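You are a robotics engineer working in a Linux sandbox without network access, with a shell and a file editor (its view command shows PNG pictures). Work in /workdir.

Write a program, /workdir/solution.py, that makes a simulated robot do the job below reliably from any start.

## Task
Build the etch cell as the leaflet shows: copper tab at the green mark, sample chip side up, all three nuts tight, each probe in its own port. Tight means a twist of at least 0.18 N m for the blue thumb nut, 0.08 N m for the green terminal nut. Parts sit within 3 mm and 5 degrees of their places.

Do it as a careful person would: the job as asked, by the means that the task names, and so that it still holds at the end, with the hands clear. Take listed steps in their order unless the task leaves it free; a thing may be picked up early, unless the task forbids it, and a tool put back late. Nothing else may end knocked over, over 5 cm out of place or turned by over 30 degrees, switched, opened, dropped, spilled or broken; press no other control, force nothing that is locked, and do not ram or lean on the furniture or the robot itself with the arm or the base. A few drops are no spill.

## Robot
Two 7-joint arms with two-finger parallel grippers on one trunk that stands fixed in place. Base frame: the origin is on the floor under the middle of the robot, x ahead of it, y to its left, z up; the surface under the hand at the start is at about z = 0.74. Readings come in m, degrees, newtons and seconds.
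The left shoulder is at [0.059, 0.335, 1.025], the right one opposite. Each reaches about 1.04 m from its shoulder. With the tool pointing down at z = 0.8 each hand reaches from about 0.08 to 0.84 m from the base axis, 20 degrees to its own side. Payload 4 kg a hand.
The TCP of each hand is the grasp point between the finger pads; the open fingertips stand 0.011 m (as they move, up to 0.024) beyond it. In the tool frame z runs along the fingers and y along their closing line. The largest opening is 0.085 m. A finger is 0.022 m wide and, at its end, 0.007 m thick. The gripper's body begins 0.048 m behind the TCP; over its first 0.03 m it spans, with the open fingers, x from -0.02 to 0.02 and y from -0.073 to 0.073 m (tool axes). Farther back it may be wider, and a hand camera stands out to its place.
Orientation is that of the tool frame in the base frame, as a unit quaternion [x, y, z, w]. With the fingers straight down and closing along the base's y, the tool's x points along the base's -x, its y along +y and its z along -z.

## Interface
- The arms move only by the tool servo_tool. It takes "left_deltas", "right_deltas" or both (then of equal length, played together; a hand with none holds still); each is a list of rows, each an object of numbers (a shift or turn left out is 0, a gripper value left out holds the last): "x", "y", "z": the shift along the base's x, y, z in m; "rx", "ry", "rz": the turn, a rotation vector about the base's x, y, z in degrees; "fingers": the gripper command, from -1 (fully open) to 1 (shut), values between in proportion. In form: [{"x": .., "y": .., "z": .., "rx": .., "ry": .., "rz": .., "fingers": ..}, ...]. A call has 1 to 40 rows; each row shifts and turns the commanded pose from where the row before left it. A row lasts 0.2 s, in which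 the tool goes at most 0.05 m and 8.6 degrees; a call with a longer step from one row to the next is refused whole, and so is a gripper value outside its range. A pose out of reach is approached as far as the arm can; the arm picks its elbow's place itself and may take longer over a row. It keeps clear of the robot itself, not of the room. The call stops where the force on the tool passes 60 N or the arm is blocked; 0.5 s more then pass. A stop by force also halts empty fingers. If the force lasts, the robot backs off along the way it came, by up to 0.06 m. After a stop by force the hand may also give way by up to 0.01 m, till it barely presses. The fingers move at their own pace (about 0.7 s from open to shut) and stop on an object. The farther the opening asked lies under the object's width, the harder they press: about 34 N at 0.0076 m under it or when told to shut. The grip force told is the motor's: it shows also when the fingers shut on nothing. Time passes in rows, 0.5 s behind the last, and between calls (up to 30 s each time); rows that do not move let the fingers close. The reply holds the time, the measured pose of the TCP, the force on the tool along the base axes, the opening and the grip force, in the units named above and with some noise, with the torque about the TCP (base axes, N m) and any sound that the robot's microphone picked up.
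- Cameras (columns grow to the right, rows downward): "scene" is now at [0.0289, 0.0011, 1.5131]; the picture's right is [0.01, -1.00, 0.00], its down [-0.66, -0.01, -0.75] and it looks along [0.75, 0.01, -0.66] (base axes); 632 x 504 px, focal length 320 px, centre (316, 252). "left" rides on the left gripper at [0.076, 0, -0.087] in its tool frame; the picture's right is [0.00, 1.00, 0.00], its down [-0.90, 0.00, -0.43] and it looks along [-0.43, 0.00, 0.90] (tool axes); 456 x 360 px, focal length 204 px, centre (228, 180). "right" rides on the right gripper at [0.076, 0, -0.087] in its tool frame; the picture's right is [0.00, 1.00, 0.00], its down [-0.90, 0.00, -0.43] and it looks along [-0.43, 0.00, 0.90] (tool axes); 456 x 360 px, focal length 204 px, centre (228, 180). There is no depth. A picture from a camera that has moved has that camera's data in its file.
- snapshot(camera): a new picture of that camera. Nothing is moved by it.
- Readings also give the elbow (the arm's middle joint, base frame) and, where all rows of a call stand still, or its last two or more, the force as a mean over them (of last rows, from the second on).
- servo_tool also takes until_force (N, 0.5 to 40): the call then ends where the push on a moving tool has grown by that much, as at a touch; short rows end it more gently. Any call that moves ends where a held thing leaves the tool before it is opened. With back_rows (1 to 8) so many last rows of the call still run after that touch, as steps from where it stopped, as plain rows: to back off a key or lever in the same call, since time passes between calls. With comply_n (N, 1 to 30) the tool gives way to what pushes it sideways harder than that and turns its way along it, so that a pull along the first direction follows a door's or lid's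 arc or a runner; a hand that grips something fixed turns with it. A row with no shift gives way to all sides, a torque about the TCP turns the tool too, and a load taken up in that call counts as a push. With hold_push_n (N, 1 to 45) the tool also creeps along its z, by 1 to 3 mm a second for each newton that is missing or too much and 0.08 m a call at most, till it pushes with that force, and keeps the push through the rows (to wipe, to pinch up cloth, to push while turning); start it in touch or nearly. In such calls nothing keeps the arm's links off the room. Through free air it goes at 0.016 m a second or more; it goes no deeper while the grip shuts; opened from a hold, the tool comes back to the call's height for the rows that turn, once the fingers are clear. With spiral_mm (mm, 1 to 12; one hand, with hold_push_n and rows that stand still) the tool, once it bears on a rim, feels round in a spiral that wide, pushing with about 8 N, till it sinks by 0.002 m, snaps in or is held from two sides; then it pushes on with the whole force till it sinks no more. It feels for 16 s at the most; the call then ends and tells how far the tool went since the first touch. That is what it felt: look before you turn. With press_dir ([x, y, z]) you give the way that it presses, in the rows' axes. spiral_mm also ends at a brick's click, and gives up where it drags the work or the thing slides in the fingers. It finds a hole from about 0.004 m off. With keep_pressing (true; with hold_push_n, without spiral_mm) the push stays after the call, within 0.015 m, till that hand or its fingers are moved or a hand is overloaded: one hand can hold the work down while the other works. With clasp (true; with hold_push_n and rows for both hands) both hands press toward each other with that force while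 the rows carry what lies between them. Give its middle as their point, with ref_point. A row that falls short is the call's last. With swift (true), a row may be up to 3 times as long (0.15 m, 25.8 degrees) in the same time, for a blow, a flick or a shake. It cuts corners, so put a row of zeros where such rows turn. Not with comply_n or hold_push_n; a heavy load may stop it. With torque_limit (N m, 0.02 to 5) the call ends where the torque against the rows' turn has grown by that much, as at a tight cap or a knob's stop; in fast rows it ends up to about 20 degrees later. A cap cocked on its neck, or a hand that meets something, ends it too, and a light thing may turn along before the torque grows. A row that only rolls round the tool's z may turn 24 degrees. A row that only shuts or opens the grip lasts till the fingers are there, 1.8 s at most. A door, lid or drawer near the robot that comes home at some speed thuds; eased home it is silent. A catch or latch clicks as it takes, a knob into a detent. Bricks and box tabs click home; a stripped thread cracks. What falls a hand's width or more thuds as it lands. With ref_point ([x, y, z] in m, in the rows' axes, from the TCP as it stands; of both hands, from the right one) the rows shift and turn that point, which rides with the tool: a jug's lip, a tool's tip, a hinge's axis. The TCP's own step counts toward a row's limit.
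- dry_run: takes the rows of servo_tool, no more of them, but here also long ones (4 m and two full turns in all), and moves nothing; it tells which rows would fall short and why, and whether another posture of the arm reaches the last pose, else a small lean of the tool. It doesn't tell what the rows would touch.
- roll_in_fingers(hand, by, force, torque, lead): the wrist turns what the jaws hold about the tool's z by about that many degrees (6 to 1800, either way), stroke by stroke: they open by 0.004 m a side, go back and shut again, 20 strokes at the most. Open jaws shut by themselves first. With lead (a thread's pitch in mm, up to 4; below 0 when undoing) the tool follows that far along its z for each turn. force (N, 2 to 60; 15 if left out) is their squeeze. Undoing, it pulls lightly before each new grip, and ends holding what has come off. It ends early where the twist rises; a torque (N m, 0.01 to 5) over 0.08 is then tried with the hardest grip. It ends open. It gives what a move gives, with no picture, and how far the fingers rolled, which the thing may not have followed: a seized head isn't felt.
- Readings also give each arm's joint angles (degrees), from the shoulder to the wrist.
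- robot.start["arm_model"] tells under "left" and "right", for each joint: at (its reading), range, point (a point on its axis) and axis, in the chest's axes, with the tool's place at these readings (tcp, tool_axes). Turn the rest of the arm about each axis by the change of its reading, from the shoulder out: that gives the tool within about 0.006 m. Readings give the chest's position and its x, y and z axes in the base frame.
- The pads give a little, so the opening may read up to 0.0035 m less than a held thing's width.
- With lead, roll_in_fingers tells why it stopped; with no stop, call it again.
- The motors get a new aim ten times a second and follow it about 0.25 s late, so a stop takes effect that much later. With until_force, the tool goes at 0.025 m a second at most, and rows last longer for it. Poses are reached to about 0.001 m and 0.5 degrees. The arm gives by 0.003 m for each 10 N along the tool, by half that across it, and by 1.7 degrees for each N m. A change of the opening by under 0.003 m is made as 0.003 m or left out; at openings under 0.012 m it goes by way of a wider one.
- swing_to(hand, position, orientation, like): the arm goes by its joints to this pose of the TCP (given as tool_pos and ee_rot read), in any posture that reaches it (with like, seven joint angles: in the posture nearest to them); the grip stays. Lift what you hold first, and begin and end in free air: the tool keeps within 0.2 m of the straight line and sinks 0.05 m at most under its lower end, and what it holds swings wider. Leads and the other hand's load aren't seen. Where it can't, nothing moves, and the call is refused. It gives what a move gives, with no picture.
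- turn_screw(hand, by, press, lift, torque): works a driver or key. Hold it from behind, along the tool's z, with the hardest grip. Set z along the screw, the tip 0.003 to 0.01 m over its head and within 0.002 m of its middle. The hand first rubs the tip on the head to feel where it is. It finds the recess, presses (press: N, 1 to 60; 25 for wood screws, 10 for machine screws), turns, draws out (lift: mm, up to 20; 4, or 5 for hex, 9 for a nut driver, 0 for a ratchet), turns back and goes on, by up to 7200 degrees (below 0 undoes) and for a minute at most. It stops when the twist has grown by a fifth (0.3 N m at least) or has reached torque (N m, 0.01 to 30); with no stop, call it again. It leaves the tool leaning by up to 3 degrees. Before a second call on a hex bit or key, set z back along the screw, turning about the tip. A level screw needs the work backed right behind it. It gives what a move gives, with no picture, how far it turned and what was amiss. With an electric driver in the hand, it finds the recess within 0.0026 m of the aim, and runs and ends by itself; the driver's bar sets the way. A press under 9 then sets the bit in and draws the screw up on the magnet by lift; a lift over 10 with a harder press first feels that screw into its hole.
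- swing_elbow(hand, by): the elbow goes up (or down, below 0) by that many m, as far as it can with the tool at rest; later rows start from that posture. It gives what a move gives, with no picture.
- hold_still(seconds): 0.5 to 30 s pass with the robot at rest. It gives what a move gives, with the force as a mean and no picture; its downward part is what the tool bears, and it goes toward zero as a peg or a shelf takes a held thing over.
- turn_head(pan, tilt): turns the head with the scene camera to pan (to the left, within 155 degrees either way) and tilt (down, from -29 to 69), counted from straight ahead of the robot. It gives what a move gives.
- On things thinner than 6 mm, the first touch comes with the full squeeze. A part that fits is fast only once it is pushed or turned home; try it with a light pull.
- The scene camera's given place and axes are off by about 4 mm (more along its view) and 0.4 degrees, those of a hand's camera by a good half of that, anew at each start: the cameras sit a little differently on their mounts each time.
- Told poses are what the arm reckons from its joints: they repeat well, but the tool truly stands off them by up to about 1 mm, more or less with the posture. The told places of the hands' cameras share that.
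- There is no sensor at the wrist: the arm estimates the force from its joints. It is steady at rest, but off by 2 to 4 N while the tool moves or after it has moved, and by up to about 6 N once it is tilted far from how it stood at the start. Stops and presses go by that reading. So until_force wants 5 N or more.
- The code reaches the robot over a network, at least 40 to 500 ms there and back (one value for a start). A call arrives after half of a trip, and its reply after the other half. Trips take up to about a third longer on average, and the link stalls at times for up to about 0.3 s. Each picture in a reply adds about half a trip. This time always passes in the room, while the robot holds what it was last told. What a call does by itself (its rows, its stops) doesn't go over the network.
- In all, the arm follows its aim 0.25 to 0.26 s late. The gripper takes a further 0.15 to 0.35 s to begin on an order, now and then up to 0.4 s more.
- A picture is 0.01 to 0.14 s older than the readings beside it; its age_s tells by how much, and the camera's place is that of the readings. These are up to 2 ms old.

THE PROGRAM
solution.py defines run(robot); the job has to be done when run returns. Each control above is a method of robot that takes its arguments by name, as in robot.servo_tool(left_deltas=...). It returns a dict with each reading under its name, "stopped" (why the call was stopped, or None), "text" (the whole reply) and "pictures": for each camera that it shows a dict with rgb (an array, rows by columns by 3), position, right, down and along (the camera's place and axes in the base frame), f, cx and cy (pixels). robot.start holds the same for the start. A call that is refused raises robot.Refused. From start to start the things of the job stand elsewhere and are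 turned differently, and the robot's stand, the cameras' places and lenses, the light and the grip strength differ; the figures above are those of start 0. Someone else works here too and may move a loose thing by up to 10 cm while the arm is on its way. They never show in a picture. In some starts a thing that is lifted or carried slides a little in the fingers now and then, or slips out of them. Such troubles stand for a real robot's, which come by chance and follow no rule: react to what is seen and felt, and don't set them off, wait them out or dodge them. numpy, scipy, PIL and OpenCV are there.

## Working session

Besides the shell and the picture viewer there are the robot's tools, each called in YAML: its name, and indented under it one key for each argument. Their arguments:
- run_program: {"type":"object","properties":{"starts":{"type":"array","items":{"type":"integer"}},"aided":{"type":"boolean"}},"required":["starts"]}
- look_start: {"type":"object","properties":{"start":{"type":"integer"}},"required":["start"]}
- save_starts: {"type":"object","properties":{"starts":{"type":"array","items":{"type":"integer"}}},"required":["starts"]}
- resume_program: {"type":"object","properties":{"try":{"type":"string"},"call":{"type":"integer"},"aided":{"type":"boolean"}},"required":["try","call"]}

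Start 0 reads:
time_s: 0.0
left_tool_pos: [0.5178, 0.1646, 0.9921]
left_ee_rot: [0.0, 1.0, 0.0, 0.0]
left_contact_force: [0.0, 0.0, 0.0]
left_wrist_torque: [0.0, 0.0, 0.0]
left_opening: 0.085
left_grasp_force: 0.1
left_joint angles: [-8.5, 34.9, -49.2, 80.6, 26.5, 76.4, 138.3]
left_elbow: [0.2928, 0.3728, 1.3731]
right_tool_pos: [0.4792, -0.2566, 0.9927]
right_ee_rot: [0.0, 1.0, 0.0, 0.001]
right_contact_force: [0.0, 0.0, 0.0]
right_wrist_torque: [0.0, 0.0, 0.0]
right_opening: 0.085
right_grasp_force: 0.1
right_joint angles: [-33.3, 36.5, -72.1, 92.4, 35.4, 77.4, 136.4]
right_elbow: [0.2601, -0.4731, 1.367]
chest position: [0.0001, -0.0001, 1.0251]
chest axes: [[1.0, 0.0004, 0.0], [-0.0004, 1.0, 0.0], [0.0, 0.0, 1.0]]
head pan, tilt: [0.7, 41.5]
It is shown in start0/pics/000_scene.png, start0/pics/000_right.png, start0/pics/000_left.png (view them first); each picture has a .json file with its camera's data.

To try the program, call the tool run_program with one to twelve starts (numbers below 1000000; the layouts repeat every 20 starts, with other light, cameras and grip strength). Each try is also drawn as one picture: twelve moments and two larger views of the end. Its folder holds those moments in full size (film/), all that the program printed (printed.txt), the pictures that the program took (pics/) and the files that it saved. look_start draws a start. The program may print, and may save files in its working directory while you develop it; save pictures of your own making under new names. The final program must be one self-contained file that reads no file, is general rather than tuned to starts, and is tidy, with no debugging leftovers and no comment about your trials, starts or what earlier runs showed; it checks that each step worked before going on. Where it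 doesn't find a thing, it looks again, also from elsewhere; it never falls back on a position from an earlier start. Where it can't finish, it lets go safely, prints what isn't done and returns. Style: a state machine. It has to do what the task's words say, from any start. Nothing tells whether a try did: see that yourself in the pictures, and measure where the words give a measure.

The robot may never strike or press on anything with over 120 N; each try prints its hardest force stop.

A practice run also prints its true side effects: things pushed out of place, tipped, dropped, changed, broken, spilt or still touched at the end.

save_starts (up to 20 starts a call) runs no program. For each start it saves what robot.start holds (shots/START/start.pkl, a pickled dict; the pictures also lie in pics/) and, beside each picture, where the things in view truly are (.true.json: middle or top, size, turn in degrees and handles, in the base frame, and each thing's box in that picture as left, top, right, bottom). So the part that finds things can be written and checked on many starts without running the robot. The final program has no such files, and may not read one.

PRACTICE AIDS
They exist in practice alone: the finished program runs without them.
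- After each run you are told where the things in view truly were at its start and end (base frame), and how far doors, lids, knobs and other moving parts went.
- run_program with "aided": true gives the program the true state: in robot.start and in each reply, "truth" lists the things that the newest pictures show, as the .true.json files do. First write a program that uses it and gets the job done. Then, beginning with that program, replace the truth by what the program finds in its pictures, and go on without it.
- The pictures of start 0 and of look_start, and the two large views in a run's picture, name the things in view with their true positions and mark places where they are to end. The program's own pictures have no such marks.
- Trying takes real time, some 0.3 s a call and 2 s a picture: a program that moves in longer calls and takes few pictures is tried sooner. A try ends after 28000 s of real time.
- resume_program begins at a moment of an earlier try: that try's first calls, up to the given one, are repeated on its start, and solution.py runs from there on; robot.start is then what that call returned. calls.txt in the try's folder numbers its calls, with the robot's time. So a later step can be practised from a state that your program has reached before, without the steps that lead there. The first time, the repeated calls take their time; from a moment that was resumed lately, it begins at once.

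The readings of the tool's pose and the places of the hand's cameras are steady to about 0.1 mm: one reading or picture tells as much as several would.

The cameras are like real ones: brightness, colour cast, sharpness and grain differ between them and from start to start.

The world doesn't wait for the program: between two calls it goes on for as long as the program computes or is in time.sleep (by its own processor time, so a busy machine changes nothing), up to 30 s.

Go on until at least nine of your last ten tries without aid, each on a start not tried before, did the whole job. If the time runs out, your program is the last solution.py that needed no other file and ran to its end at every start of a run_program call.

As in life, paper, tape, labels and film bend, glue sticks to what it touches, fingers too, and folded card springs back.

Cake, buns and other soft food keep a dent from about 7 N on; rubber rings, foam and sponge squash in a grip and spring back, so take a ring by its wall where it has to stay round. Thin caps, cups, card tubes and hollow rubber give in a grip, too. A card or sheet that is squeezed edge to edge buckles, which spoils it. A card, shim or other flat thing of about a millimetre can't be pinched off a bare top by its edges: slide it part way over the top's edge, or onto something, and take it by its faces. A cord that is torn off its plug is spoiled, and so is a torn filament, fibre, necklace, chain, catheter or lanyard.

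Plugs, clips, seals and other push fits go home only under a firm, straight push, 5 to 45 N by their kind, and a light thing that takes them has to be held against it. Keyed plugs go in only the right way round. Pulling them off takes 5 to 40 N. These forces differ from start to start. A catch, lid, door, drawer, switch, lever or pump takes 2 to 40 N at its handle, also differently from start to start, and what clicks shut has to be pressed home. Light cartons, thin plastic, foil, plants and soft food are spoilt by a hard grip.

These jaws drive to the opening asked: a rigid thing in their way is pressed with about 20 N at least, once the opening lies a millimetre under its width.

```bash
cd /workdir; ls -laR . | head -50; cat start0/pics/*.json; nproc; free -g; python3 -c "import numpy, scipy, cv2, PIL; print(numpy.__version__, scipy.__version__, cv2.__version__, PIL.__version__)"
```

```text
.:
total 16
drwxr-xr-x  4 agent agent 4096 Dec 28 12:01 .
drwxr-xr-x 22 root  root  4096 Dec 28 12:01 ..
drwxr-xr-x  2 agent agent 4096 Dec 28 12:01 pics
drwxr-xr-x  3 agent agent 4096 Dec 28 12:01 start0

./pics:
total 8
drwxr-xr-x 2 agent agent 4096 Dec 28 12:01 .
drwxr-xr-x 4 agent agent 4096 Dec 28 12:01 ..

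./start0:
total 12
drwxr-xr-x 3 agent agent 4096 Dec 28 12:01 .
drwxr-xr-x 4 agent agent 4096 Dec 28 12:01 ..
drwxr-xr-x 2 agent agent 4096 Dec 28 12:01 pics

./start0/pics:
total 952
drwxr-xr-x 2 agent agent   4096 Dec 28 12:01 .
drwxr-xr-x 3 agent agent   4096 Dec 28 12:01 ..
-rw-r--r-- 1 agent agent    197 Jan  1  1970 000_left.json
-rw-r--r-- 1 agent agent 259069 Jan  1  1970 000_left.png
-rw-r--r-- 1 agent agent    196 Jan  1  1970 000_right.json
-rw-r--r-- 1 agent agent 244606 Jan  1  1970 000_right.png
-rw-r--r-- 1 agent agent    196 Jan  1  1970 000_scene.json
-rw-r--r-- 1 agent agent 445643 Jan  1  1970 000_scene.png
{"position": [0.4425, 0.1645, 1.0791], "right": [-0.0016, 1.0, -0.0017], "down": [0.9022, 0.0021, 0.4314], "along": [0.4314, -0.0009, -0.9022], "f": 204.3, "cx": 228.0, "cy": 180.0, "age_s": 0.132}{"position": [0.404, -0.2575, 1.0792], "right": [-0.0007, 1.0, -0.001], "down": [0.9019, 0.0011, 0.4321], "along": [0.4321, -0.0006, -0.9019], "f": 204.3, "cx": 228.0, "cy": 180.0, "age_s": 0.128}{"position": [0.0289, 0.0011, 1.5131], "right": [0.013, -0.9999, 0.0], "down": [-0.6625, -0.0086, -0.749], "along": [0.7489, 0.0098, -0.6626], "f": 319.8, "cx": 316.0, "cy": 252.0, "age_s": 0.121}2
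               total        used        free      shared  buff/cache   available
Mem:               3           0           3           0           0           3
Swap:              0           0           0
2.3.5 1.16.1 4.12.0 12.3.0
```

View /workdir/start0/pics/000_scene.png

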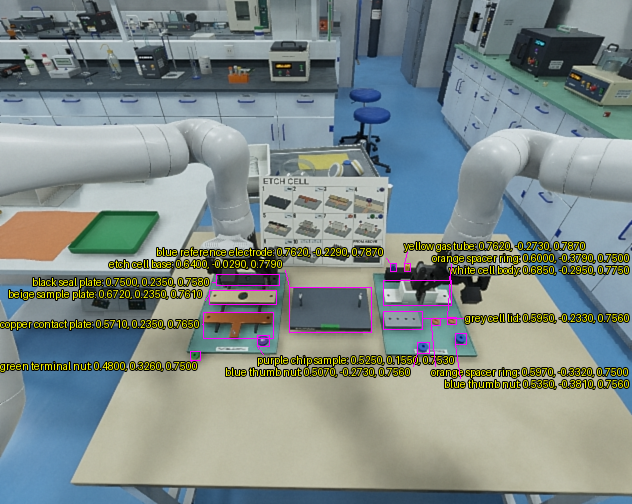

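View /workdir/start0/pics/000_right.png

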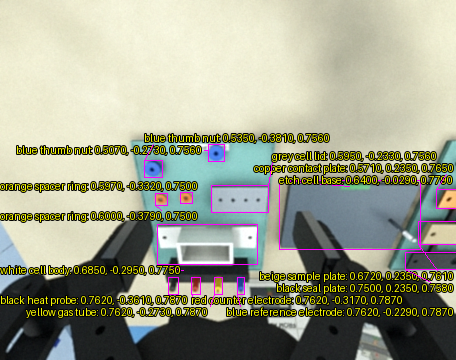

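View /workdir/start0/pics/000_left.png

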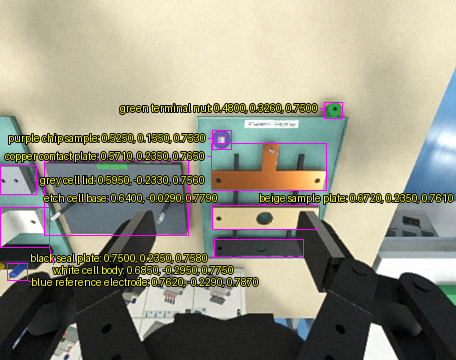

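save_starts:
  starts: [0,1,2,3,4,5,6,7,8,9,10,11,12,13,14,15,16,17,18,19]

```text
shots/0: start.pkl, pics/000_scene.true.json, pics/000_right.true.json, pics/000_left.true.json
shots/1: start.pkl, pics/000_scene.true.json, pics/000_right.true.json, pics/000_left.true.json
shots/2: start.pkl, pics/000_scene.true.json, pics/000_right.true.json, pics/000_left.true.json
shots/3: start.pkl, pics/000_scene.true.json, pics/000_right.true.json, pics/000_left.true.json
shots/4: start.pkl, pics/000_scene.true.json, pics/000_right.true.json, pics/000_left.true.json
shots/5: start.pkl, pics/000_scene.true.json, pics/000_right.true.json, pics/000_left.true.json
shots/6: start.pkl, pics/000_scene.true.json, pics/000_right.true.json, pics/000_left.true.json
shots/7: start.pkl, pics/000_scene.true.json, pics/000_right.true.json, pics/000_left.true.json
shots/8: start.pkl, pics/000_scene.true.json, pics/000_right.true.json, pics/000_left.true.json
shots/9: start.pkl, pics/000_scene.true.json, pics/000_right.true.json, pics/000_left.true.json
shots/10: start.pkl, pics/000_scene.true.json, pics/000_right.true.json, pics/000_left.true.json
shots/11: start.pkl, pics/000_scene.true.json, pics/000_right.true.json, pics/000_left.true.json
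shots/12: start.pkl, pics/000_scene.true.json, pics/000_right.true.json, pics/000_left.true.json
shots/13: start.pkl, pics/000_scene.true.json, pics/000_right.true.json, pics/000_left.true.json
shots/14: start.pkl, pics/000_scene.true.json, pics/000_right.true.json, pics/000_left.true.json
shots/15: start.pkl, pics/000_scene.true.json, pics/000_right.true.json, pics/000_left.true.json
shots/16: start.pkl, pics/000_scene.true.json, pics/000_right.true.json, pics/000_left.true.json
shots/17: start.pkl, pics/000_scene.true.json, pics/000_right.true.json, pics/000_left.true.json
shots/18: start.pkl, pics/000_scene.true.json, pics/000_right.true.json, pics/000_left.true.json
shots/19: start.pkl, pics/000_scene.true.json, pics/000_right.true.json, pics/000_left.true.json
```

```bash
cd /workdir; ls -la shots/0 shots/0/pics; cat shots/0/pics/000_scene.true.json; python3 -c "
import pickle
s=pickle.load(open('shots/0/start.pkl','rb'))
for k,v in s.items():
    if k=='pictures':
        for c,p in v.items(): print(c,{a:(b.shape if hasattr(b,'shape') and a=='rgb' else b) for a,b in p.items()})
    else: print(k,repr(v))
"
```

```text
shots/0:
total 1912
drwxr-xr-x  3 agent agent    4096 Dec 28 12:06 .
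drwxr-xr-x 22 agent agent    4096 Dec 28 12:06 ..
drwxr-xr-x  2 agent agent    4096 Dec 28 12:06 pics
-rw-r--r--  1 agent agent 1945296 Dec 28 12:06 start.pkl

shots/0/pics:
total 940
drwxr-xr-x 2 agent agent   4096 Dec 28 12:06 .
drwxr-xr-x 3 agent agent   4096 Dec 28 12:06 ..
-rw-r--r-- 1 agent agent    197 Jan  1  1970 000_left.json
-rw-r--r-- 1 agent agent 256159 Jan  1  1970 000_left.png
-rw-r--r-- 1 agent agent   2669 Jan  1  1970 000_left.true.json
-rw-r--r-- 1 agent agent    196 Jan  1  1970 000_right.json
-rw-r--r-- 1 agent agent 229680 Jan  1  1970 000_right.png
-rw-r--r-- 1 agent agent   2824 Jan  1  1970 000_right.true.json
-rw-r--r-- 1 agent agent    196 Jan  1  1970 000_scene.json
-rw-r--r-- 1 agent agent 435298 Jan  1  1970 000_scene.png
-rw-r--r-- 1 agent agent   2824 Jan  1  1970 000_scene.true.json
{"time_s": 0.0, "things": [{"name": "etch cell base", "centre": [0.64, -0.029, 0.779], "size": [0.23, 0.15, 0.078], "yaw": -91.0, "tilt": 0, "foot_top_z": [0.74, 0.818], "box": [289, 287, 371, 332]}, {"name": "copper contact plate", "centre": [0.571, 0.235, 0.765], "size": [0.196, 0.084, 0.019], "yaw": -90.0, "tilt": 0, "foot_top_z": [0.756, 0.775], "box": [203, 312, 273, 338]}, {"name": "beige sample plate", "centre": [0.672, 0.235, 0.761], "size": [0.196, 0.048, 0.01], "yaw": -90.0, "tilt": 0, "foot_top_z": [0.756, 0.766], "box": [209, 290, 276, 304]}, {"name": "purple chip sample", "centre": [0.525, 0.155, 0.753], "size": [0.03, 0.03, 0.01], "yaw": -90.0, "tilt": 0, "foot_top_z": [0.748, 0.758], "box": [257, 335, 269, 346]}, {"name": "black seal plate", "centre": [0.75, 0.235, 0.758], "size": [0.196, 0.044, 0.005], "yaw": -90.0, "tilt": 0, "foot_top_z": [0.756, 0.761], "box": [216, 274, 279, 285]}, {"name": "white cell body", "centre": [0.685, -0.295, 0.775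], "size": [0.196, 0.052, 0.055], "yaw": -90.0, "tilt": 0, "foot_top_z": [0.748, 0.803], "box": [383, 280, 451, 305]}, {"name": "orange spacer ring", "centre": [0.597, -0.332, 0.75], "size": [0.022, 0.022, 0.005], "yaw": -105.0, "tilt": 0, "foot_top_z": [0.748, 0.753], "box": [431, 318, 440, 325]}, {"name": "orange spacer ring", "centre": [0.6, -0.379, 0.75], "size": [0.022, 0.022, 0.005], "yaw": -90.0, "tilt": 0, "foot_top_z": [0.748, 0.753], "box": [447, 317, 456, 324]}, {"name": "grey cell lid", "centre": [0.595, -0.233, 0.756], "size": [0.1, 0.052, 0.016], "yaw": -90.0, "tilt": 0, "foot_top_z": [0.748, 0.764], "box": [383, 311, 422, 329]}, {"name": "red counter electrode", "centre": [0.762, -0.317, 0.787], "size": [0.014, 0.014, 0.075], "yaw": -90.0, "tilt": 0, "foot_top_z": [0.75, 0.825]}, {"name": "blue reference electrode", "centre": [0.762, -0.229, 0.787], "size": [0.014, 0.014, 0.075], "yaw": -90.0, "tilt": 0, "foot_top_z": [0.75, 0.825], "box": [390, 263, 396, 271]}, {"name": "black heat probe", "centre": [0.762, -0.361, 0.787], "size": [0.014, 0.014, 0.075], "yaw": -90.0, "tilt": 0, "foot_top_z": [0.75, 0.825]}, {"name": "yellow gas tube", "centre": [0.762, -0.273, 0.787], "size": [0.014, 0.014, 0.075], "yaw": -90.0, "tilt": 0, "foot_top_z": [0.75, 0.825], "box": [404, 263, 410, 271]}, {"name": "blue thumb nut", "centre": [0.507, -0.273, 0.756], "size": [0.027, 0.027, 0.016], "yaw": 14.0, "tilt": 0, "foot_top_z": [0.748, 0.764], "box": [417, 342, 429, 353]}, {"name": "blue thumb nut", "centre": [0.535, -0.381, 0.756], "size": [0.027, 0.027, 0.016], "yaw": 90.0, "tilt": 0, "foot_top_z": [0.748, 0.764], "box": [455, 333, 466, 344]}, {"name": "green terminal nut", "centre": [0.48, 0.326, 0.75], "size": [0.022, 0.022, 0.016], "yaw": -164.0, "tilt": 25, "foot_top_z":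 [0.737, 0.763], "box": [190, 351, 200, 360]}]}stopped None
text 'time_s: 0.0\nleft_tool_pos: [0.5178, 0.1646, 0.9921]\nleft_ee_rot: [0.0, 1.0, 0.0, 0.0]\nleft_contact_force: [0.0, 0.0, 0.0]\nleft_wrist_torque: [0.0, 0.0, 0.0]\nleft_opening: 0.085\nleft_grasp_force: 0.1\nleft_joint angles: [-8.5, 34.9, -49.2, 80.6, 26.5, 76.4, 138.3]\nleft_elbow: [0.2928, 0.3728, 1.3731]\nright_tool_pos: [0.4792, -0.2566, 0.9927]\nright_ee_rot: [0.0, 1.0, 0.0, 0.001]\nright_contact_force: [0.0, 0.0, 0.0]\nright_wrist_torque: [0.0, 0.0, 0.0]\nright_opening: 0.085\nright_grasp_force: 0.1\nright_joint angles: [-33.3, 36.5, -72.1, 92.4, 35.4, 77.4, 136.4]\nright_elbow: [0.2601, -0.4731, 1.367]\nchest position: [0.0001, -0.0001, 1.0251]\nchest axes: [[1.0, 0.0004, 0.0], [-0.0004, 1.0, 0.0], [0.0, 0.0, 1.0]]\nhead pan, tilt: [0.7, 41.5]'
time_s 0.0
left_tool_pos [0.5178, 0.1646, 0.9921]
left_ee_rot [0.0, 1.0, 0.0, 0.0]
left_contact_force [0.0, 0.0, 0.0]
left_wrist_torque [0.0, 0.0, 0.0]
left_opening 0.085
left_grasp_force 0.1
left_joint angles [-8.5, 34.9, -49.2, 80.6, 26.5, 76.4, 138.3]
left_elbow [0.2928, 0.3728, 1.3731]
right_tool_pos [0.4792, -0.2566, 0.9927]
right_ee_rot [0.0, 1.0, 0.0, 0.001]
right_contact_force [0.0, 0.0, 0.0]
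right_wrist_torque [0.0, 0.0, 0.0]
right_opening 0.085
right_grasp_force 0.1
right_joint angles [-33.3, 36.5, -72.1, 92.4, 35.4, 77.4, 136.4]
right_elbow [0.2601, -0.4731, 1.367]
chest position [0.0001, -0.0001, 1.0251]
chest axes [[1.0, 0.0004, 0.0], [-0.0004, 1.0, 0.0], [0.0, 0.0, 1.0]]
head pan, tilt [0.7, 41.5]
scene {'position': array([2.8900e-02, 1.1000e-03, 1.5131e+00]), 'right': array([ 0.013 , -0.9999,  0.    ]), 'down': array([-0.6625, -0.0086, -0.749 ]), 'along': array([ 0.7489,  0.0098, -0.6626]), 'f': 319.8, 'cx': 316.0, 'cy': 252.0, 'age_s': 0.121, 'rgb': (504, 632, 3)}
right {'position': array([ 0.404 , -0.2575,  1.0792]), 'right': array([-7.e-04,  1.e+00, -1.e-03]), 'down': array([0.9019, 0.0011, 0.4321]), 'along': array([ 4.321e-01, -6.000e-04, -9.019e-01]), 'f': 204.3, 'cx': 228.0, 'cy': 180.0, 'age_s': 0.128, 'rgb': (360, 456, 3)}
left {'position': array([0.4425, 0.1645, 1.0791]), 'right': array([-0.0016,  1.    , -0.0017]), 'down': array([0.9022, 0.0021, 0.4314]), 'along': array([ 4.314e-01, -9.000e-04, -9.022e-01]), 'f': 204.3, 'cx': 228.0, 'cy': 180.0, 'age_s': 0.132, 'rgb': (360, 456, 3)}
arm_model {'left': {'at': [-8.54, 34.92, -49.22, 80.58, 26.47, 76.42, 138.32], 'range': [[-175.0, 175.0], [-126.0, 126.0], [-175.0, 175.0], [2.0, 145.0], [-175.0, 175.0], [-117.0, 117.0], [-175.0, 175.0]], 'point': [[0.06, 0.33, -0.1284], [0.0592, 0.3353, 0.0], [0.1773, 0.3595, 0.1725], [0.2931, 0.3727, 0.3478], [0.4412, 0.2332, 0.3016], [0.518, 0.1646, 0.2768], [0.5178, 0.1645, 0.1093]], 'axis': [[0.0, 0.0, -1.0], [-0.1485, 0.9889, 0.0], [0.566, 0.085, 0.82], [0.517, 0.7381, -0.4334], [0.726, -0.6464, -0.2347], [0.6649, 0.7469, -0.0001], [0.0, -0.0001, -1.0]], 'slides': [False, False, False, False, False, False, False], 'tcp': [0.5178, 0.1645, -0.0327], 'tool_axes':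 [[-1.0, -0.0001, 0.0], [-0.0001, 1.0, -0.0001], [0.0, -0.0001, -1.0]]}, 'right': {'at': [-33.32, 36.48, -72.08, 92.44, 35.43, 77.39, 136.43], 'range': [[-175.0, 175.0], [-126.0, 126.0], [-175.0, 175.0], [2.0, 145.0], [-175.0, 175.0], [-117.0, 117.0], [-175.0, 175.0]], 'point': [[0.06, -0.33, -0.1284], [0.057, -0.3345, 0.0], [0.1581, -0.4085, 0.1692], [0.2596, -0.4729, 0.3419], [0.4041, -0.3284, 0.3003], [0.4789, -0.2571, 0.2773], [0.479, -0.2568, 0.1098]], 'axis': [[0.0, 0.0, 1.0], [0.5493, 0.8356, 0.0], [-0.4969, 0.3266, -0.804], [-0.4702, 0.6774, 0.5657], [-0.7075, -0.6725, 0.2171], [-0.689, 0.7248, -0.0002], [-0.001, -0.0007, 1.0]], 'slides': [False, False, False, False, False, False, False], 'tcp': [0.4791, -0.2567, -0.0322], 'tool_axes': [[-1.0, 0.0003, -0.001], [0.0003, 1.0, 0.0007], [0.001, 0.0007, -1.0]]}}
```

```bash
cd /workdir; python3 -c "
import json,pickle
for s in range(20):
    t=json.load(open(f'shots/{s}/pics/000_scene.true.json'))
    st=pickle.load(open(f'shots/{s}/start.pkl','rb'))
    print('---',s, st['left_tool_pos'],st['right_tool_pos'],st['chest position'],st['head pan, tilt'], st['pictures']['scene']['f'], st['pictures']['left']['f'], st['pictures']['right']['f'])
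    for th in t['things']:
        print('  %-26s'%th['name'],th['centre'],th['size'],th['yaw'],th['tilt'],th['foot_top_z'])
" | head -150
python3 -c "
from PIL import Image
ims=[Image.open(f'shots/{s}/pics/000_scene.png').crop((120,150,540,400)) for s in range(20)]
W=Image.new('RGB',(420*4,250*5))
for i,im in enumerate(ims): W.paste(im,((i%4)*420,(i//4)*250))
W.save('pics/all_scene.png')
Image.open('shots/0/pics/000_scene.png').crop((180,160,500,380)).resize((1600,1100),Image.LANCZOS).save('pics/s0.png')
"
```

```text
--- 0 [0.5178, 0.1646, 0.9921] [0.4792, -0.2566, 0.9927] [0.0001, -0.0001, 1.0251] [0.7, 41.5] 319.8 204.3 204.3
  etch cell base             [0.64, -0.029, 0.779] [0.23, 0.15, 0.078] -91.0 0 [0.74, 0.818]
  copper contact plate       [0.571, 0.235, 0.765] [0.196, 0.084, 0.019] -90.0 0 [0.756, 0.775]
  beige sample plate         [0.672, 0.235, 0.761] [0.196, 0.048, 0.01] -90.0 0 [0.756, 0.766]
  purple chip sample         [0.525, 0.155, 0.753] [0.03, 0.03, 0.01] -90.0 0 [0.748, 0.758]
  black seal plate           [0.75, 0.235, 0.758] [0.196, 0.044, 0.005] -90.0 0 [0.756, 0.761]
  white cell body            [0.685, -0.295, 0.775] [0.196, 0.052, 0.055] -90.0 0 [0.748, 0.803]
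  orange spacer ring         [0.597, -0.332, 0.75] [0.022, 0.022, 0.005] -105.0 0 [0.748, 0.753]
  orange spacer ring         [0.6, -0.379, 0.75] [0.022, 0.022, 0.005] -90.0 0 [0.748, 0.753]
  grey cell lid              [0.595, -0.233, 0.756] [0.1, 0.052, 0.016] -90.0 0 [0.748, 0.764]
  red counter electrode      [0.762, -0.317, 0.787] [0.014, 0.014, 0.075] -90.0 0 [0.75, 0.825]
  blue reference electrode   [0.762, -0.229, 0.787] [0.014, 0.014, 0.075] -90.0 0 [0.75, 0.825]
  black heat probe           [0.762, -0.361, 0.787] [0.014, 0.014, 0.075] -90.0 0 [0.75, 0.825]
  yellow gas tube            [0.762, -0.273, 0.787] [0.014, 0.014, 0.075] -90.0 0 [0.75, 0.825]
  blue thumb nut             [0.507, -0.273, 0.756] [0.027, 0.027, 0.016] 14.0 0 [0.748, 0.764]
  blue thumb nut             [0.535, -0.381, 0.756] [0.027, 0.027, 0.016] 90.0 0 [0.748, 0.764]
  green terminal nut         [0.48, 0.326, 0.75] [0.022, 0.022, 0.016] -164.0 25 [0.737, 0.763]
--- 1 [0.5084, 0.1934, 1.0433] [0.5318, -0.3315, 0.9992] [-0.0001, 0.0, 1.0248] [-7.5, 61.0] 270.7 204.3 204.3
  etch cell base             [0.667, -0.028, 0.779] [0.23, 0.15, 0.078] -89.0 0 [0.74, 0.818]
  copper contact plate       [0.576, 0.301, 0.765] [0.196, 0.084, 0.019] -98.0 5 [0.747, 0.783]
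  beige sample plate         [0.672, 0.235, 0.761] [0.196, 0.048, 0.01] -90.0 0 [0.756, 0.766]
  purple chip sample         [0.525, 0.155, 0.753] [0.03, 0.03, 0.01] -90.0 0 [0.748, 0.758]
  black seal plate           [0.75, 0.235, 0.758] [0.196, 0.044, 0.005] -90.0 0 [0.756, 0.761]
  white cell body            [0.685, -0.295, 0.775] [0.196, 0.052, 0.055] -90.0 0 [0.748, 0.803]
  orange spacer ring         [0.608, -0.341, 0.75] [0.022, 0.022, 0.005] 25.0 0 [0.748, 0.753]
  orange spacer ring         [0.58, -0.394, 0.75] [0.022, 0.022, 0.005] -122.0 0 [0.748, 0.753]
  grey cell lid              [0.595, -0.233, 0.756] [0.1, 0.052, 0.016] -90.0 0 [0.748, 0.764]
  red counter electrode      [0.762, -0.317, 0.787] [0.014, 0.014, 0.075] -90.0 0 [0.75, 0.825]
  blue reference electrode   [0.762, -0.229, 0.787] [0.014, 0.014, 0.075] -90.0 0 [0.75, 0.825]
  black heat probe           [0.762, -0.361, 0.787] [0.014, 0.014, 0.075] -90.0 0 [0.75, 0.825]
  yellow gas tube            [0.762, -0.273, 0.787] [0.014, 0.014, 0.075] -90.0 0 [0.75, 0.825]
  blue thumb nut             [0.535, -0.323, 0.756] [0.027, 0.027, 0.016] 90.0 0 [0.748, 0.764]
  blue thumb nut             [0.535, -0.381, 0.756] [0.027, 0.027, 0.016] 90.0 0 [0.748, 0.764]
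  green terminal nut         [0.466, 0.357, 0.75] [0.022, 0.022, 0.016] 79.0 90 [0.736, 0.765]
--- 2 [0.4232, 0.1799, 1.0632] [0.4562, -0.2961, 1.0388] [0.0, -0.0001, 1.0248] [1.6, 49.4] 259.4 204.3 204.3
  etch cell base             [0.676, -0.035, 0.779] [0.23, 0.15, 0.078] -85.0 0 [0.74, 0.818]
  copper contact plate       [0.564, 0.269, 0.765] [0.196, 0.084, 0.019] -90.0 0 [0.756, 0.775]
  beige sample plate         [0.665, 0.269, 0.761] [0.196, 0.048, 0.01] -90.0 0 [0.756, 0.766]
  purple chip sample         [0.518, 0.189, 0.753] [0.03, 0.03, 0.01] -90.0 0 [0.748, 0.758]
  black seal plate           [0.743, 0.27, 0.758] [0.196, 0.044, 0.005] -90.0 0 [0.756, 0.761]
  white cell body            [0.685, -0.295, 0.775] [0.196, 0.052, 0.055] -90.0 0 [0.748, 0.803]
  orange spacer ring         [0.509, -0.259, 0.75] [0.022, 0.022, 0.005] 151.0 0 [0.748, 0.753]
  orange spacer ring         [0.611, -0.389, 0.75] [0.022, 0.022, 0.005] 65.0 0 [0.748, 0.753]
  grey cell lid              [0.595, -0.233, 0.756] [0.1, 0.052, 0.016] -90.0 0 [0.748, 0.764]
  red counter electrode      [0.762, -0.317, 0.787] [0.014, 0.014, 0.075] -90.0 0 [0.75, 0.825]
  blue reference electrode   [0.762, -0.229, 0.787] [0.014, 0.014, 0.075] -90.0 0 [0.75, 0.825]
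  black heat probe           [0.762, -0.361, 0.787] [0.014, 0.014, 0.075] -90.0 0 [0.75, 0.825]
  yellow gas tube            [0.762, -0.273, 0.787] [0.014, 0.014, 0.075] -90.0 0 [0.75, 0.825]
  blue thumb nut             [0.535, -0.323, 0.756] [0.027, 0.027, 0.016] 90.0 0 [0.748, 0.764]
  blue thumb nut             [0.559, -0.39, 0.756] [0.027, 0.027, 0.016] 135.0 0 [0.748, 0.764]
  green terminal nut         [0.518, 0.349, 0.756] [0.022, 0.022, 0.016] 90.0 0 [0.748, 0.764]
--- 3 [0.4396, 0.1355, 1.0555] [0.4928, -0.2288, 1.0053] [0.0, 0.0, 1.0247] [-6.0, 46.5] 324.1 204.3 204.3
  etch cell base             [0.654, -0.038, 0.779] [0.23, 0.15, 0.078] -90.0 0 [0.74, 0.818]
  copper contact plate       [0.572, 0.272, 0.765] [0.196, 0.084, 0.019] -93.0 0 [0.756, 0.775]
  beige sample plate         [0.673, 0.266, 0.761] [0.196, 0.048, 0.01] -93.0 0 [0.756, 0.766]
  purple chip sample         [0.521, 0.195, 0.753] [0.03, 0.03, 0.01] -93.0 0 [0.748, 0.758]
  black seal plate           [0.751, 0.261, 0.758] [0.196, 0.044, 0.005] -93.0 0 [0.756, 0.761]
  white cell body            [0.685, -0.295, 0.775] [0.196, 0.052, 0.055] -90.0 0 [0.748, 0.803]
  orange spacer ring         [0.487, -0.427, 0.742] [0.022, 0.022, 0.005] -122.0 0 [0.74, 0.745]
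  orange spacer ring         [0.615, -0.367, 0.75] [0.022, 0.022, 0.005] 125.0 0 [0.748, 0.753]
  grey cell lid              [0.595, -0.233, 0.756] [0.1, 0.052, 0.016] -90.0 0 [0.748, 0.764]
  red counter electrode      [0.762, -0.317, 0.787] [0.014, 0.014, 0.075] -90.0 0 [0.75, 0.825]
  blue reference electrode   [0.762, -0.229, 0.787] [0.014, 0.014, 0.075] -90.0 0 [0.75, 0.825]
  black heat probe           [0.762, -0.361, 0.787] [0.014, 0.014, 0.075] -90.0 0 [0.75, 0.825]
  yellow gas tube            [0.762, -0.273, 0.787] [0.014, 0.014, 0.075] -90.0 0 [0.75, 0.825]
  blue thumb nut             [0.526, -0.276, 0.756] [0.027, 0.027, 0.016] 67.0 0 [0.748, 0.764]
  blue thumb nut             [0.535, -0.381, 0.756] [0.027, 0.027, 0.016] 90.0 0 [0.748, 0.764]
  green terminal nut         [0.531, 0.355, 0.756] [0.022, 0.022, 0.016] 87.0 0 [0.748, 0.764]
--- 4 [0.513, 0.1787, 1.0387] [0.4986, -0.2167, 0.9954] [-0.0, -0.0, 1.0249] [-6.1, 43.2] 301.4 204.3 204.3
  etch cell base             [0.644, 0.017, 0.779] [0.23, 0.15, 0.078] -93.0 0 [0.74, 0.818]
  copper contact plate       [0.571, 0.285, 0.765] [0.196, 0.084, 0.019] -90.0 0 [0.756, 0.775]
  beige sample plate         [0.672, 0.285, 0.761] [0.196, 0.048, 0.01] -90.0 0 [0.756, 0.766]
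  purple chip sample         [0.525, 0.205, 0.753] [0.03, 0.03, 0.01] -90.0 0 [0.748, 0.758]
  black seal plate           [0.75, 0.285, 0.758] [0.196, 0.044, 0.005] -90.0 0 [0.756, 0.761]
  white cell body            [0.685, -0.245, 0.775] [0.196, 0.052, 0.055] -90.0 0 [0.748, 0.803]
  orange spacer ring         [0.526, -0.225, 0.75] [0.022, 0.022, 0.005] -12.0 0 [0.748, 0.753]
  orange spacer ring         [0.605, -0.342, 0.75] [0.022, 0.022, 0.005] -146.0 0 [0.748, 0.753]
  grey cell lid              [0.595, -0.183, 0.756] [0.1, 0.052, 0.016] -90.0 0 [0.748, 0.764]
  red counter electrode      [0.762, -0.267, 0.787] [0.014, 0.014, 0.075] -90.0 0 [0.75, 0.825]
  blue reference electrode   [0.762, -0.179, 0.787] [0.014, 0.014, 0.075] -90.0 0 [0.75, 0.825]
  black heat probe           [0.762, -0.311, 0.787] [0.014, 0.014, 0.075] -90.0 0 [0.75, 0.825]
  yellow gas tube            [0.762, -0.223, 0.787] [0.014, 0.014, 0.075] -90.0 0 [0.75, 0.825]
  blue thumb nut             [0.532, -0.302, 0.756] [0.027, 0.027, 0.016] -175.0 0 [0.748, 0.764]
  blue thumb nut             [0.511, -0.351, 0.756] [0.027, 0.027, 0.016] 54.0 0 [0.748, 0.764]
  green terminal nut         [0.687, 0.431, 0.75] [0.022, 0.022, 0.016] 4.0 90 [0.736, 0.765]
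--- 5 [0.4455, 0.1143, 1.071] [0.4108, -0.2066, 1.0921] [-0.0, 0.0001, 1.0247] [4.0, 55.5] 287.5 204.3 204.3
  etch cell base             [0.644, -0.023, 0.779] [0.23, 0.15, 0.078] -95.0 0 [0.74, 0.818]
  copper contact plate       [0.567, 0.264, 0.765] [0.196, 0.084, 0.019] -87.0 0 [0.756, 0.775]
  beige sample plate         [0.668, 0.269, 0.761] [0.196, 0.048, 0.01] -87.0 0 [0.756, 0.766]
  purple chip sample         [0.525, 0.182, 0.753] [0.03, 0.03, 0.01] -87.0 0 [0.748, 0.758]
  black seal plate           [0.746, 0.273, 0.758] [0.196, 0.044, 0.005] -87.0 0 [0.756, 0.761]
  white cell body            [0.685, -0.295, 0.775] [0.196, 0.052, 0.055] -90.0 0 [0.748, 0.803]
  orange spacer ring         [0.574, -0.312, 0.75] [0.022, 0.022, 0.005] -8.0 0 [0.748, 0.753]
  orange spacer ring         [0.6, -0.397, 0.75] [0.022, 0.022, 0.005] -21.0 0 [0.748, 0.753]
  grey cell lid              [0.595, -0.233, 0.756] [0.1, 0.052, 0.016] -90.0 0 [0.748, 0.764]
  red counter electrode      [0.762, -0.317, 0.787] [0.014, 0.014, 0.075] -90.0 0 [0.75, 0.825]
  blue reference electrode   [0.762, -0.229, 0.787] [0.014, 0.014, 0.075] -90.0 0 [0.75, 0.825]
  black heat probe           [0.762, -0.361, 0.787] [0.014, 0.014, 0.075] -90.0 0 [0.75, 0.825]
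  yellow gas tube            [0.762, -0.273, 0.787] [0.014, 0.014, 0.075] -90.0 0 [0.75, 0.825]
  blue thumb nut             [0.48, -0.363, 0.75] [0.027, 0.027, 0.016] -111.0 20 [0.737, 0.764]
  blue thumb nut             [0.535, -0.381, 0.756] [0.027, 0.027, 0.016] 90.0 0 [0.748, 0.764]
  green terminal nut         [0.517, 0.342, 0.756] [0.022, 0.022, 0.016] 93.0 0 [0.748, 0.764]
--- 6 [0.5236, 0.1459, 1.0138] [0.4901, -0.391, 0.9844] [-0.0, -0.0001, 1.0249] [-3.3, 50.3] 316.7 204.3 204.3
  etch cell base             [0.668, -0.092, 0.779] [0.23, 0.15, 0.078] -90.0 0 [0.74, 0.818]
  copper contact plate       [0.553, 0.298, 0.761] [0.196, 0.084, 0.019] 98.0 5 [0.743, 0.779]
  beige sample plate         [0.672, 0.185, 0.761] [0.196, 0.048, 0.01] -90.0 0 [0.756, 0.766]
  purple chip sample         [0.525, 0.105, 0.753] [0.03, 0.03, 0.01] -90.0 0 [0.748, 0.758]
  black seal plate           [0.75, 0.185, 0.758] [0.196, 0.044, 0.005] -90.0 0 [0.756, 0.761]
  white cell body            [0.685, -0.345, 0.775] [0.196, 0.052, 0.055] -90.0 0 [0.748, 0.803]
  orange spacer ring         [0.6, -0.373, 0.75] [0.022, 0.022, 0.005] -90.0 0 [0.748, 0.753]
  orange spacer ring         [0.6, -0.429, 0.75] [0.022, 0.022, 0.005] -90.0 0 [0.748, 0.753]
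  grey cell lid              [0.595, -0.283, 0.756] [0.1, 0.052, 0.016] -90.0 0 [0.748, 0.764]
  red counter electrode      [0.762, -0.367, 0.787] [0.014, 0.014, 0.075] -90.0 0 [0.75, 0.825]
  blue reference electrode   [0.762, -0.279, 0.787] [0.014, 0.014, 0.075] -90.0 0 [0.75, 0.825]
  black heat probe           [0.762, -0.411, 0.787] [0.014, 0.014, 0.075] -90.0 0 [0.75, 0.825]
  yellow gas tube            [0.762, -0.323, 0.787] [0.014, 0.014, 0.075] -90.0 0 [0.75, 0.825]
  blue thumb nut             [0.515, -0.336, 0.756] [0.027, 0.027, 0.016] 98.0 0 [0.748, 0.764]
  blue thumb nut             [0.613, -0.528, 0.748] [0.027, 0.027, 0.016] -94.0 180 [0.74, 0.756]
  green terminal nut         [0.813, 0.155, 0.75] [0.022, 0.022, 0.016] 78.0 90 [0.736, 0.765]
--- 7 [0.4883, 0.2387, 1.0215] [0.4333, -0.1546, 1.0912] [-0.0001, 0.0001, 1.0247] [0.0, 44.5] 324.2 204.3 204.3
  etch cell base             [0.658, 0.025, 0.779] [0.23, 0.15, 0.078] -96.0 0 [0.74, 0.818]
  copper contact plate       [0.572, 0.303, 0.765] [0.196, 0.084, 0.019] -88.0 0 [0.756, 0.775]
  beige sample plate         [0.673, 0.306, 0.761] [0.196, 0.048, 0.01] -88.0 0 [0.756, 0.766]
  purple chip sample         [0.528, 0.221, 0.753] [0.03, 0.03, 0.01] -88.0 0 [0.748, 0.758]
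  black seal plate           [0.751, 0.308, 0.758] [0.196, 0.044, 0.005] -88.0 0 [0.756, 0.761]
  white cell body            [0.685, -0.245, 0.775] [0.196, 0.052, 0.055] -90.0 0 [0.748, 0.803]
  orange spacer ring         [0.472, -0.293, 0.742] [0.022, 0.022, 0.005] 25.0 0 [0.74, 0.745]
  orange spacer ring         [0.6, -0.329, 0.75] [0.022, 0.022, 0.005] -90.0 0 [0.748, 0.753]
  grey cell lid              [0.595, -0.183, 0.756] [0.1, 0.052, 0.016] -90.0 0 [0.748, 0.764]
  red counter electrode      [0.762, -0.267, 0.787] [0.014, 0.014, 0.075] -90.0 0 [0.75, 0.825]
  blue reference electrode   [0.762, -0.179, 0.787] [0.014, 0.014, 0.075] -90.0 0 [0.75, 0.825]
  black heat probe           [0.762, -0.311, 0.787] [0.014, 0.014, 0.075] -90.0 0 [0.75, 0.825]
  yellow gas tube            [0.762, -0.223, 0.787] [0.014, 0.014, 0.075] -90.0 0 [0.75, 0.825]
  blue thumb nut             [0.529, -0.285, 0.756] [0.027, 0.027, 0.016] -90.0 0 [0.748, 0.764]
  blue thumb nut             [0.535, -0.331, 0.756] [0.027, 0.027, 0.016] 90.0 0 [0.748, 0.764]
  green terminal nut         [0.523, 0.381, 0.756] [0.022, 0.022, 0.016] 92.0 0 [0.748, 0.764]
--- 8 [0.5149, 0.1732, 1.0296] [0.4719, -0.27, 1.0584] [-0.0001, 0.0, 1.0248] [-3.8, 47.1] 290.3 204.3 204.3
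  etch cell base             [0.639, -0.025, 0.779] [0.23, 0.15, 0.078] -94.0 0 [0.74, 0.818]
  copper contact plate       [0.571, 0.235, 0.765] [0.196, 0.084, 0.019] -90.0 0 [0.756, 0.775]
  beige sample plate         [0.672, 0.235, 0.761] [0.196, 0.048, 0.01] -90.0 0 [0.756, 0.766]
  purple chip sample         [0.525, 0.155, 0.753] [0.03, 0.03, 0.01] -90.0 0 [0.748, 0.758]
  black seal plate           [0.75, 0.235, 0.758] [0.196, 0.044, 0.005] -90.0 0 [0.756, 0.761]
  white cell body            [0.685, -0.295, 0.775] [0.196, 0.052, 0.055] -90.0 0 [0.748, 0.803]
  orange spacer ring         [0.6, -0.326, 0.75] [0.022, 0.022, 0.005] 32.0 0 [0.748, 0.753]
  grey cell lid              [0.595, -0.233, 0.756] [0.1, 0.052, 0.016] -90.0 0 [0.748, 0.764]
  red counter electrode      [0.762, -0.317, 0.787] [0.014, 0.014, 0.075] -90.0 0 [0.75, 0.825]
  blue reference electrode   [0.762, -0.229, 0.787] [0.014, 0.014, 0.075] -90.0 0 [0.75, 0.825]
  black heat probe           [0.762, -0.361, 0.787] [0.014, 0.014, 0.075] -90.0 0 [0.75, 0.825]
  yellow gas tube            [0.762, -0.273, 0.787] [0.014, 0.014, 0.075] -90.0 0 [0.75, 0.825]
  blue thumb nut             [0.528, -0.369, 0.756] [0.027, 0.027, 0.016] 2.0 0 [0.748, 0.764]Traceback (most recent call last):
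  File "<string>", line 6, in <module>
    print('---',s, st['left_tool_pos'],st['right_tool_pos'],st['chest position'],st['head pan, tilt'], st['pictures']['scene']['f'], st['pictures']['left']['f'], st['pictures']['right']['f'])
    ~~~~~^^^^^^^^^^^^^^^^^^^^^^^^^^^^^^^^^^^^^^^^^^^^^^^^^^^^^^^^^^^^^^^^^^^^^^^^^^^^^^^^^^^^^^^^^^^^^^^^^^^^^^^^^^^^^^^^^^^^^^^^^^^^^^^^^^^^^^^^^^^^^^^^^^^^^^^^^^^^^^^^^^^^^^^^^^^^^^^^^^^^^^
BrokenPipeError: [Errno 32] Broken pipe
```

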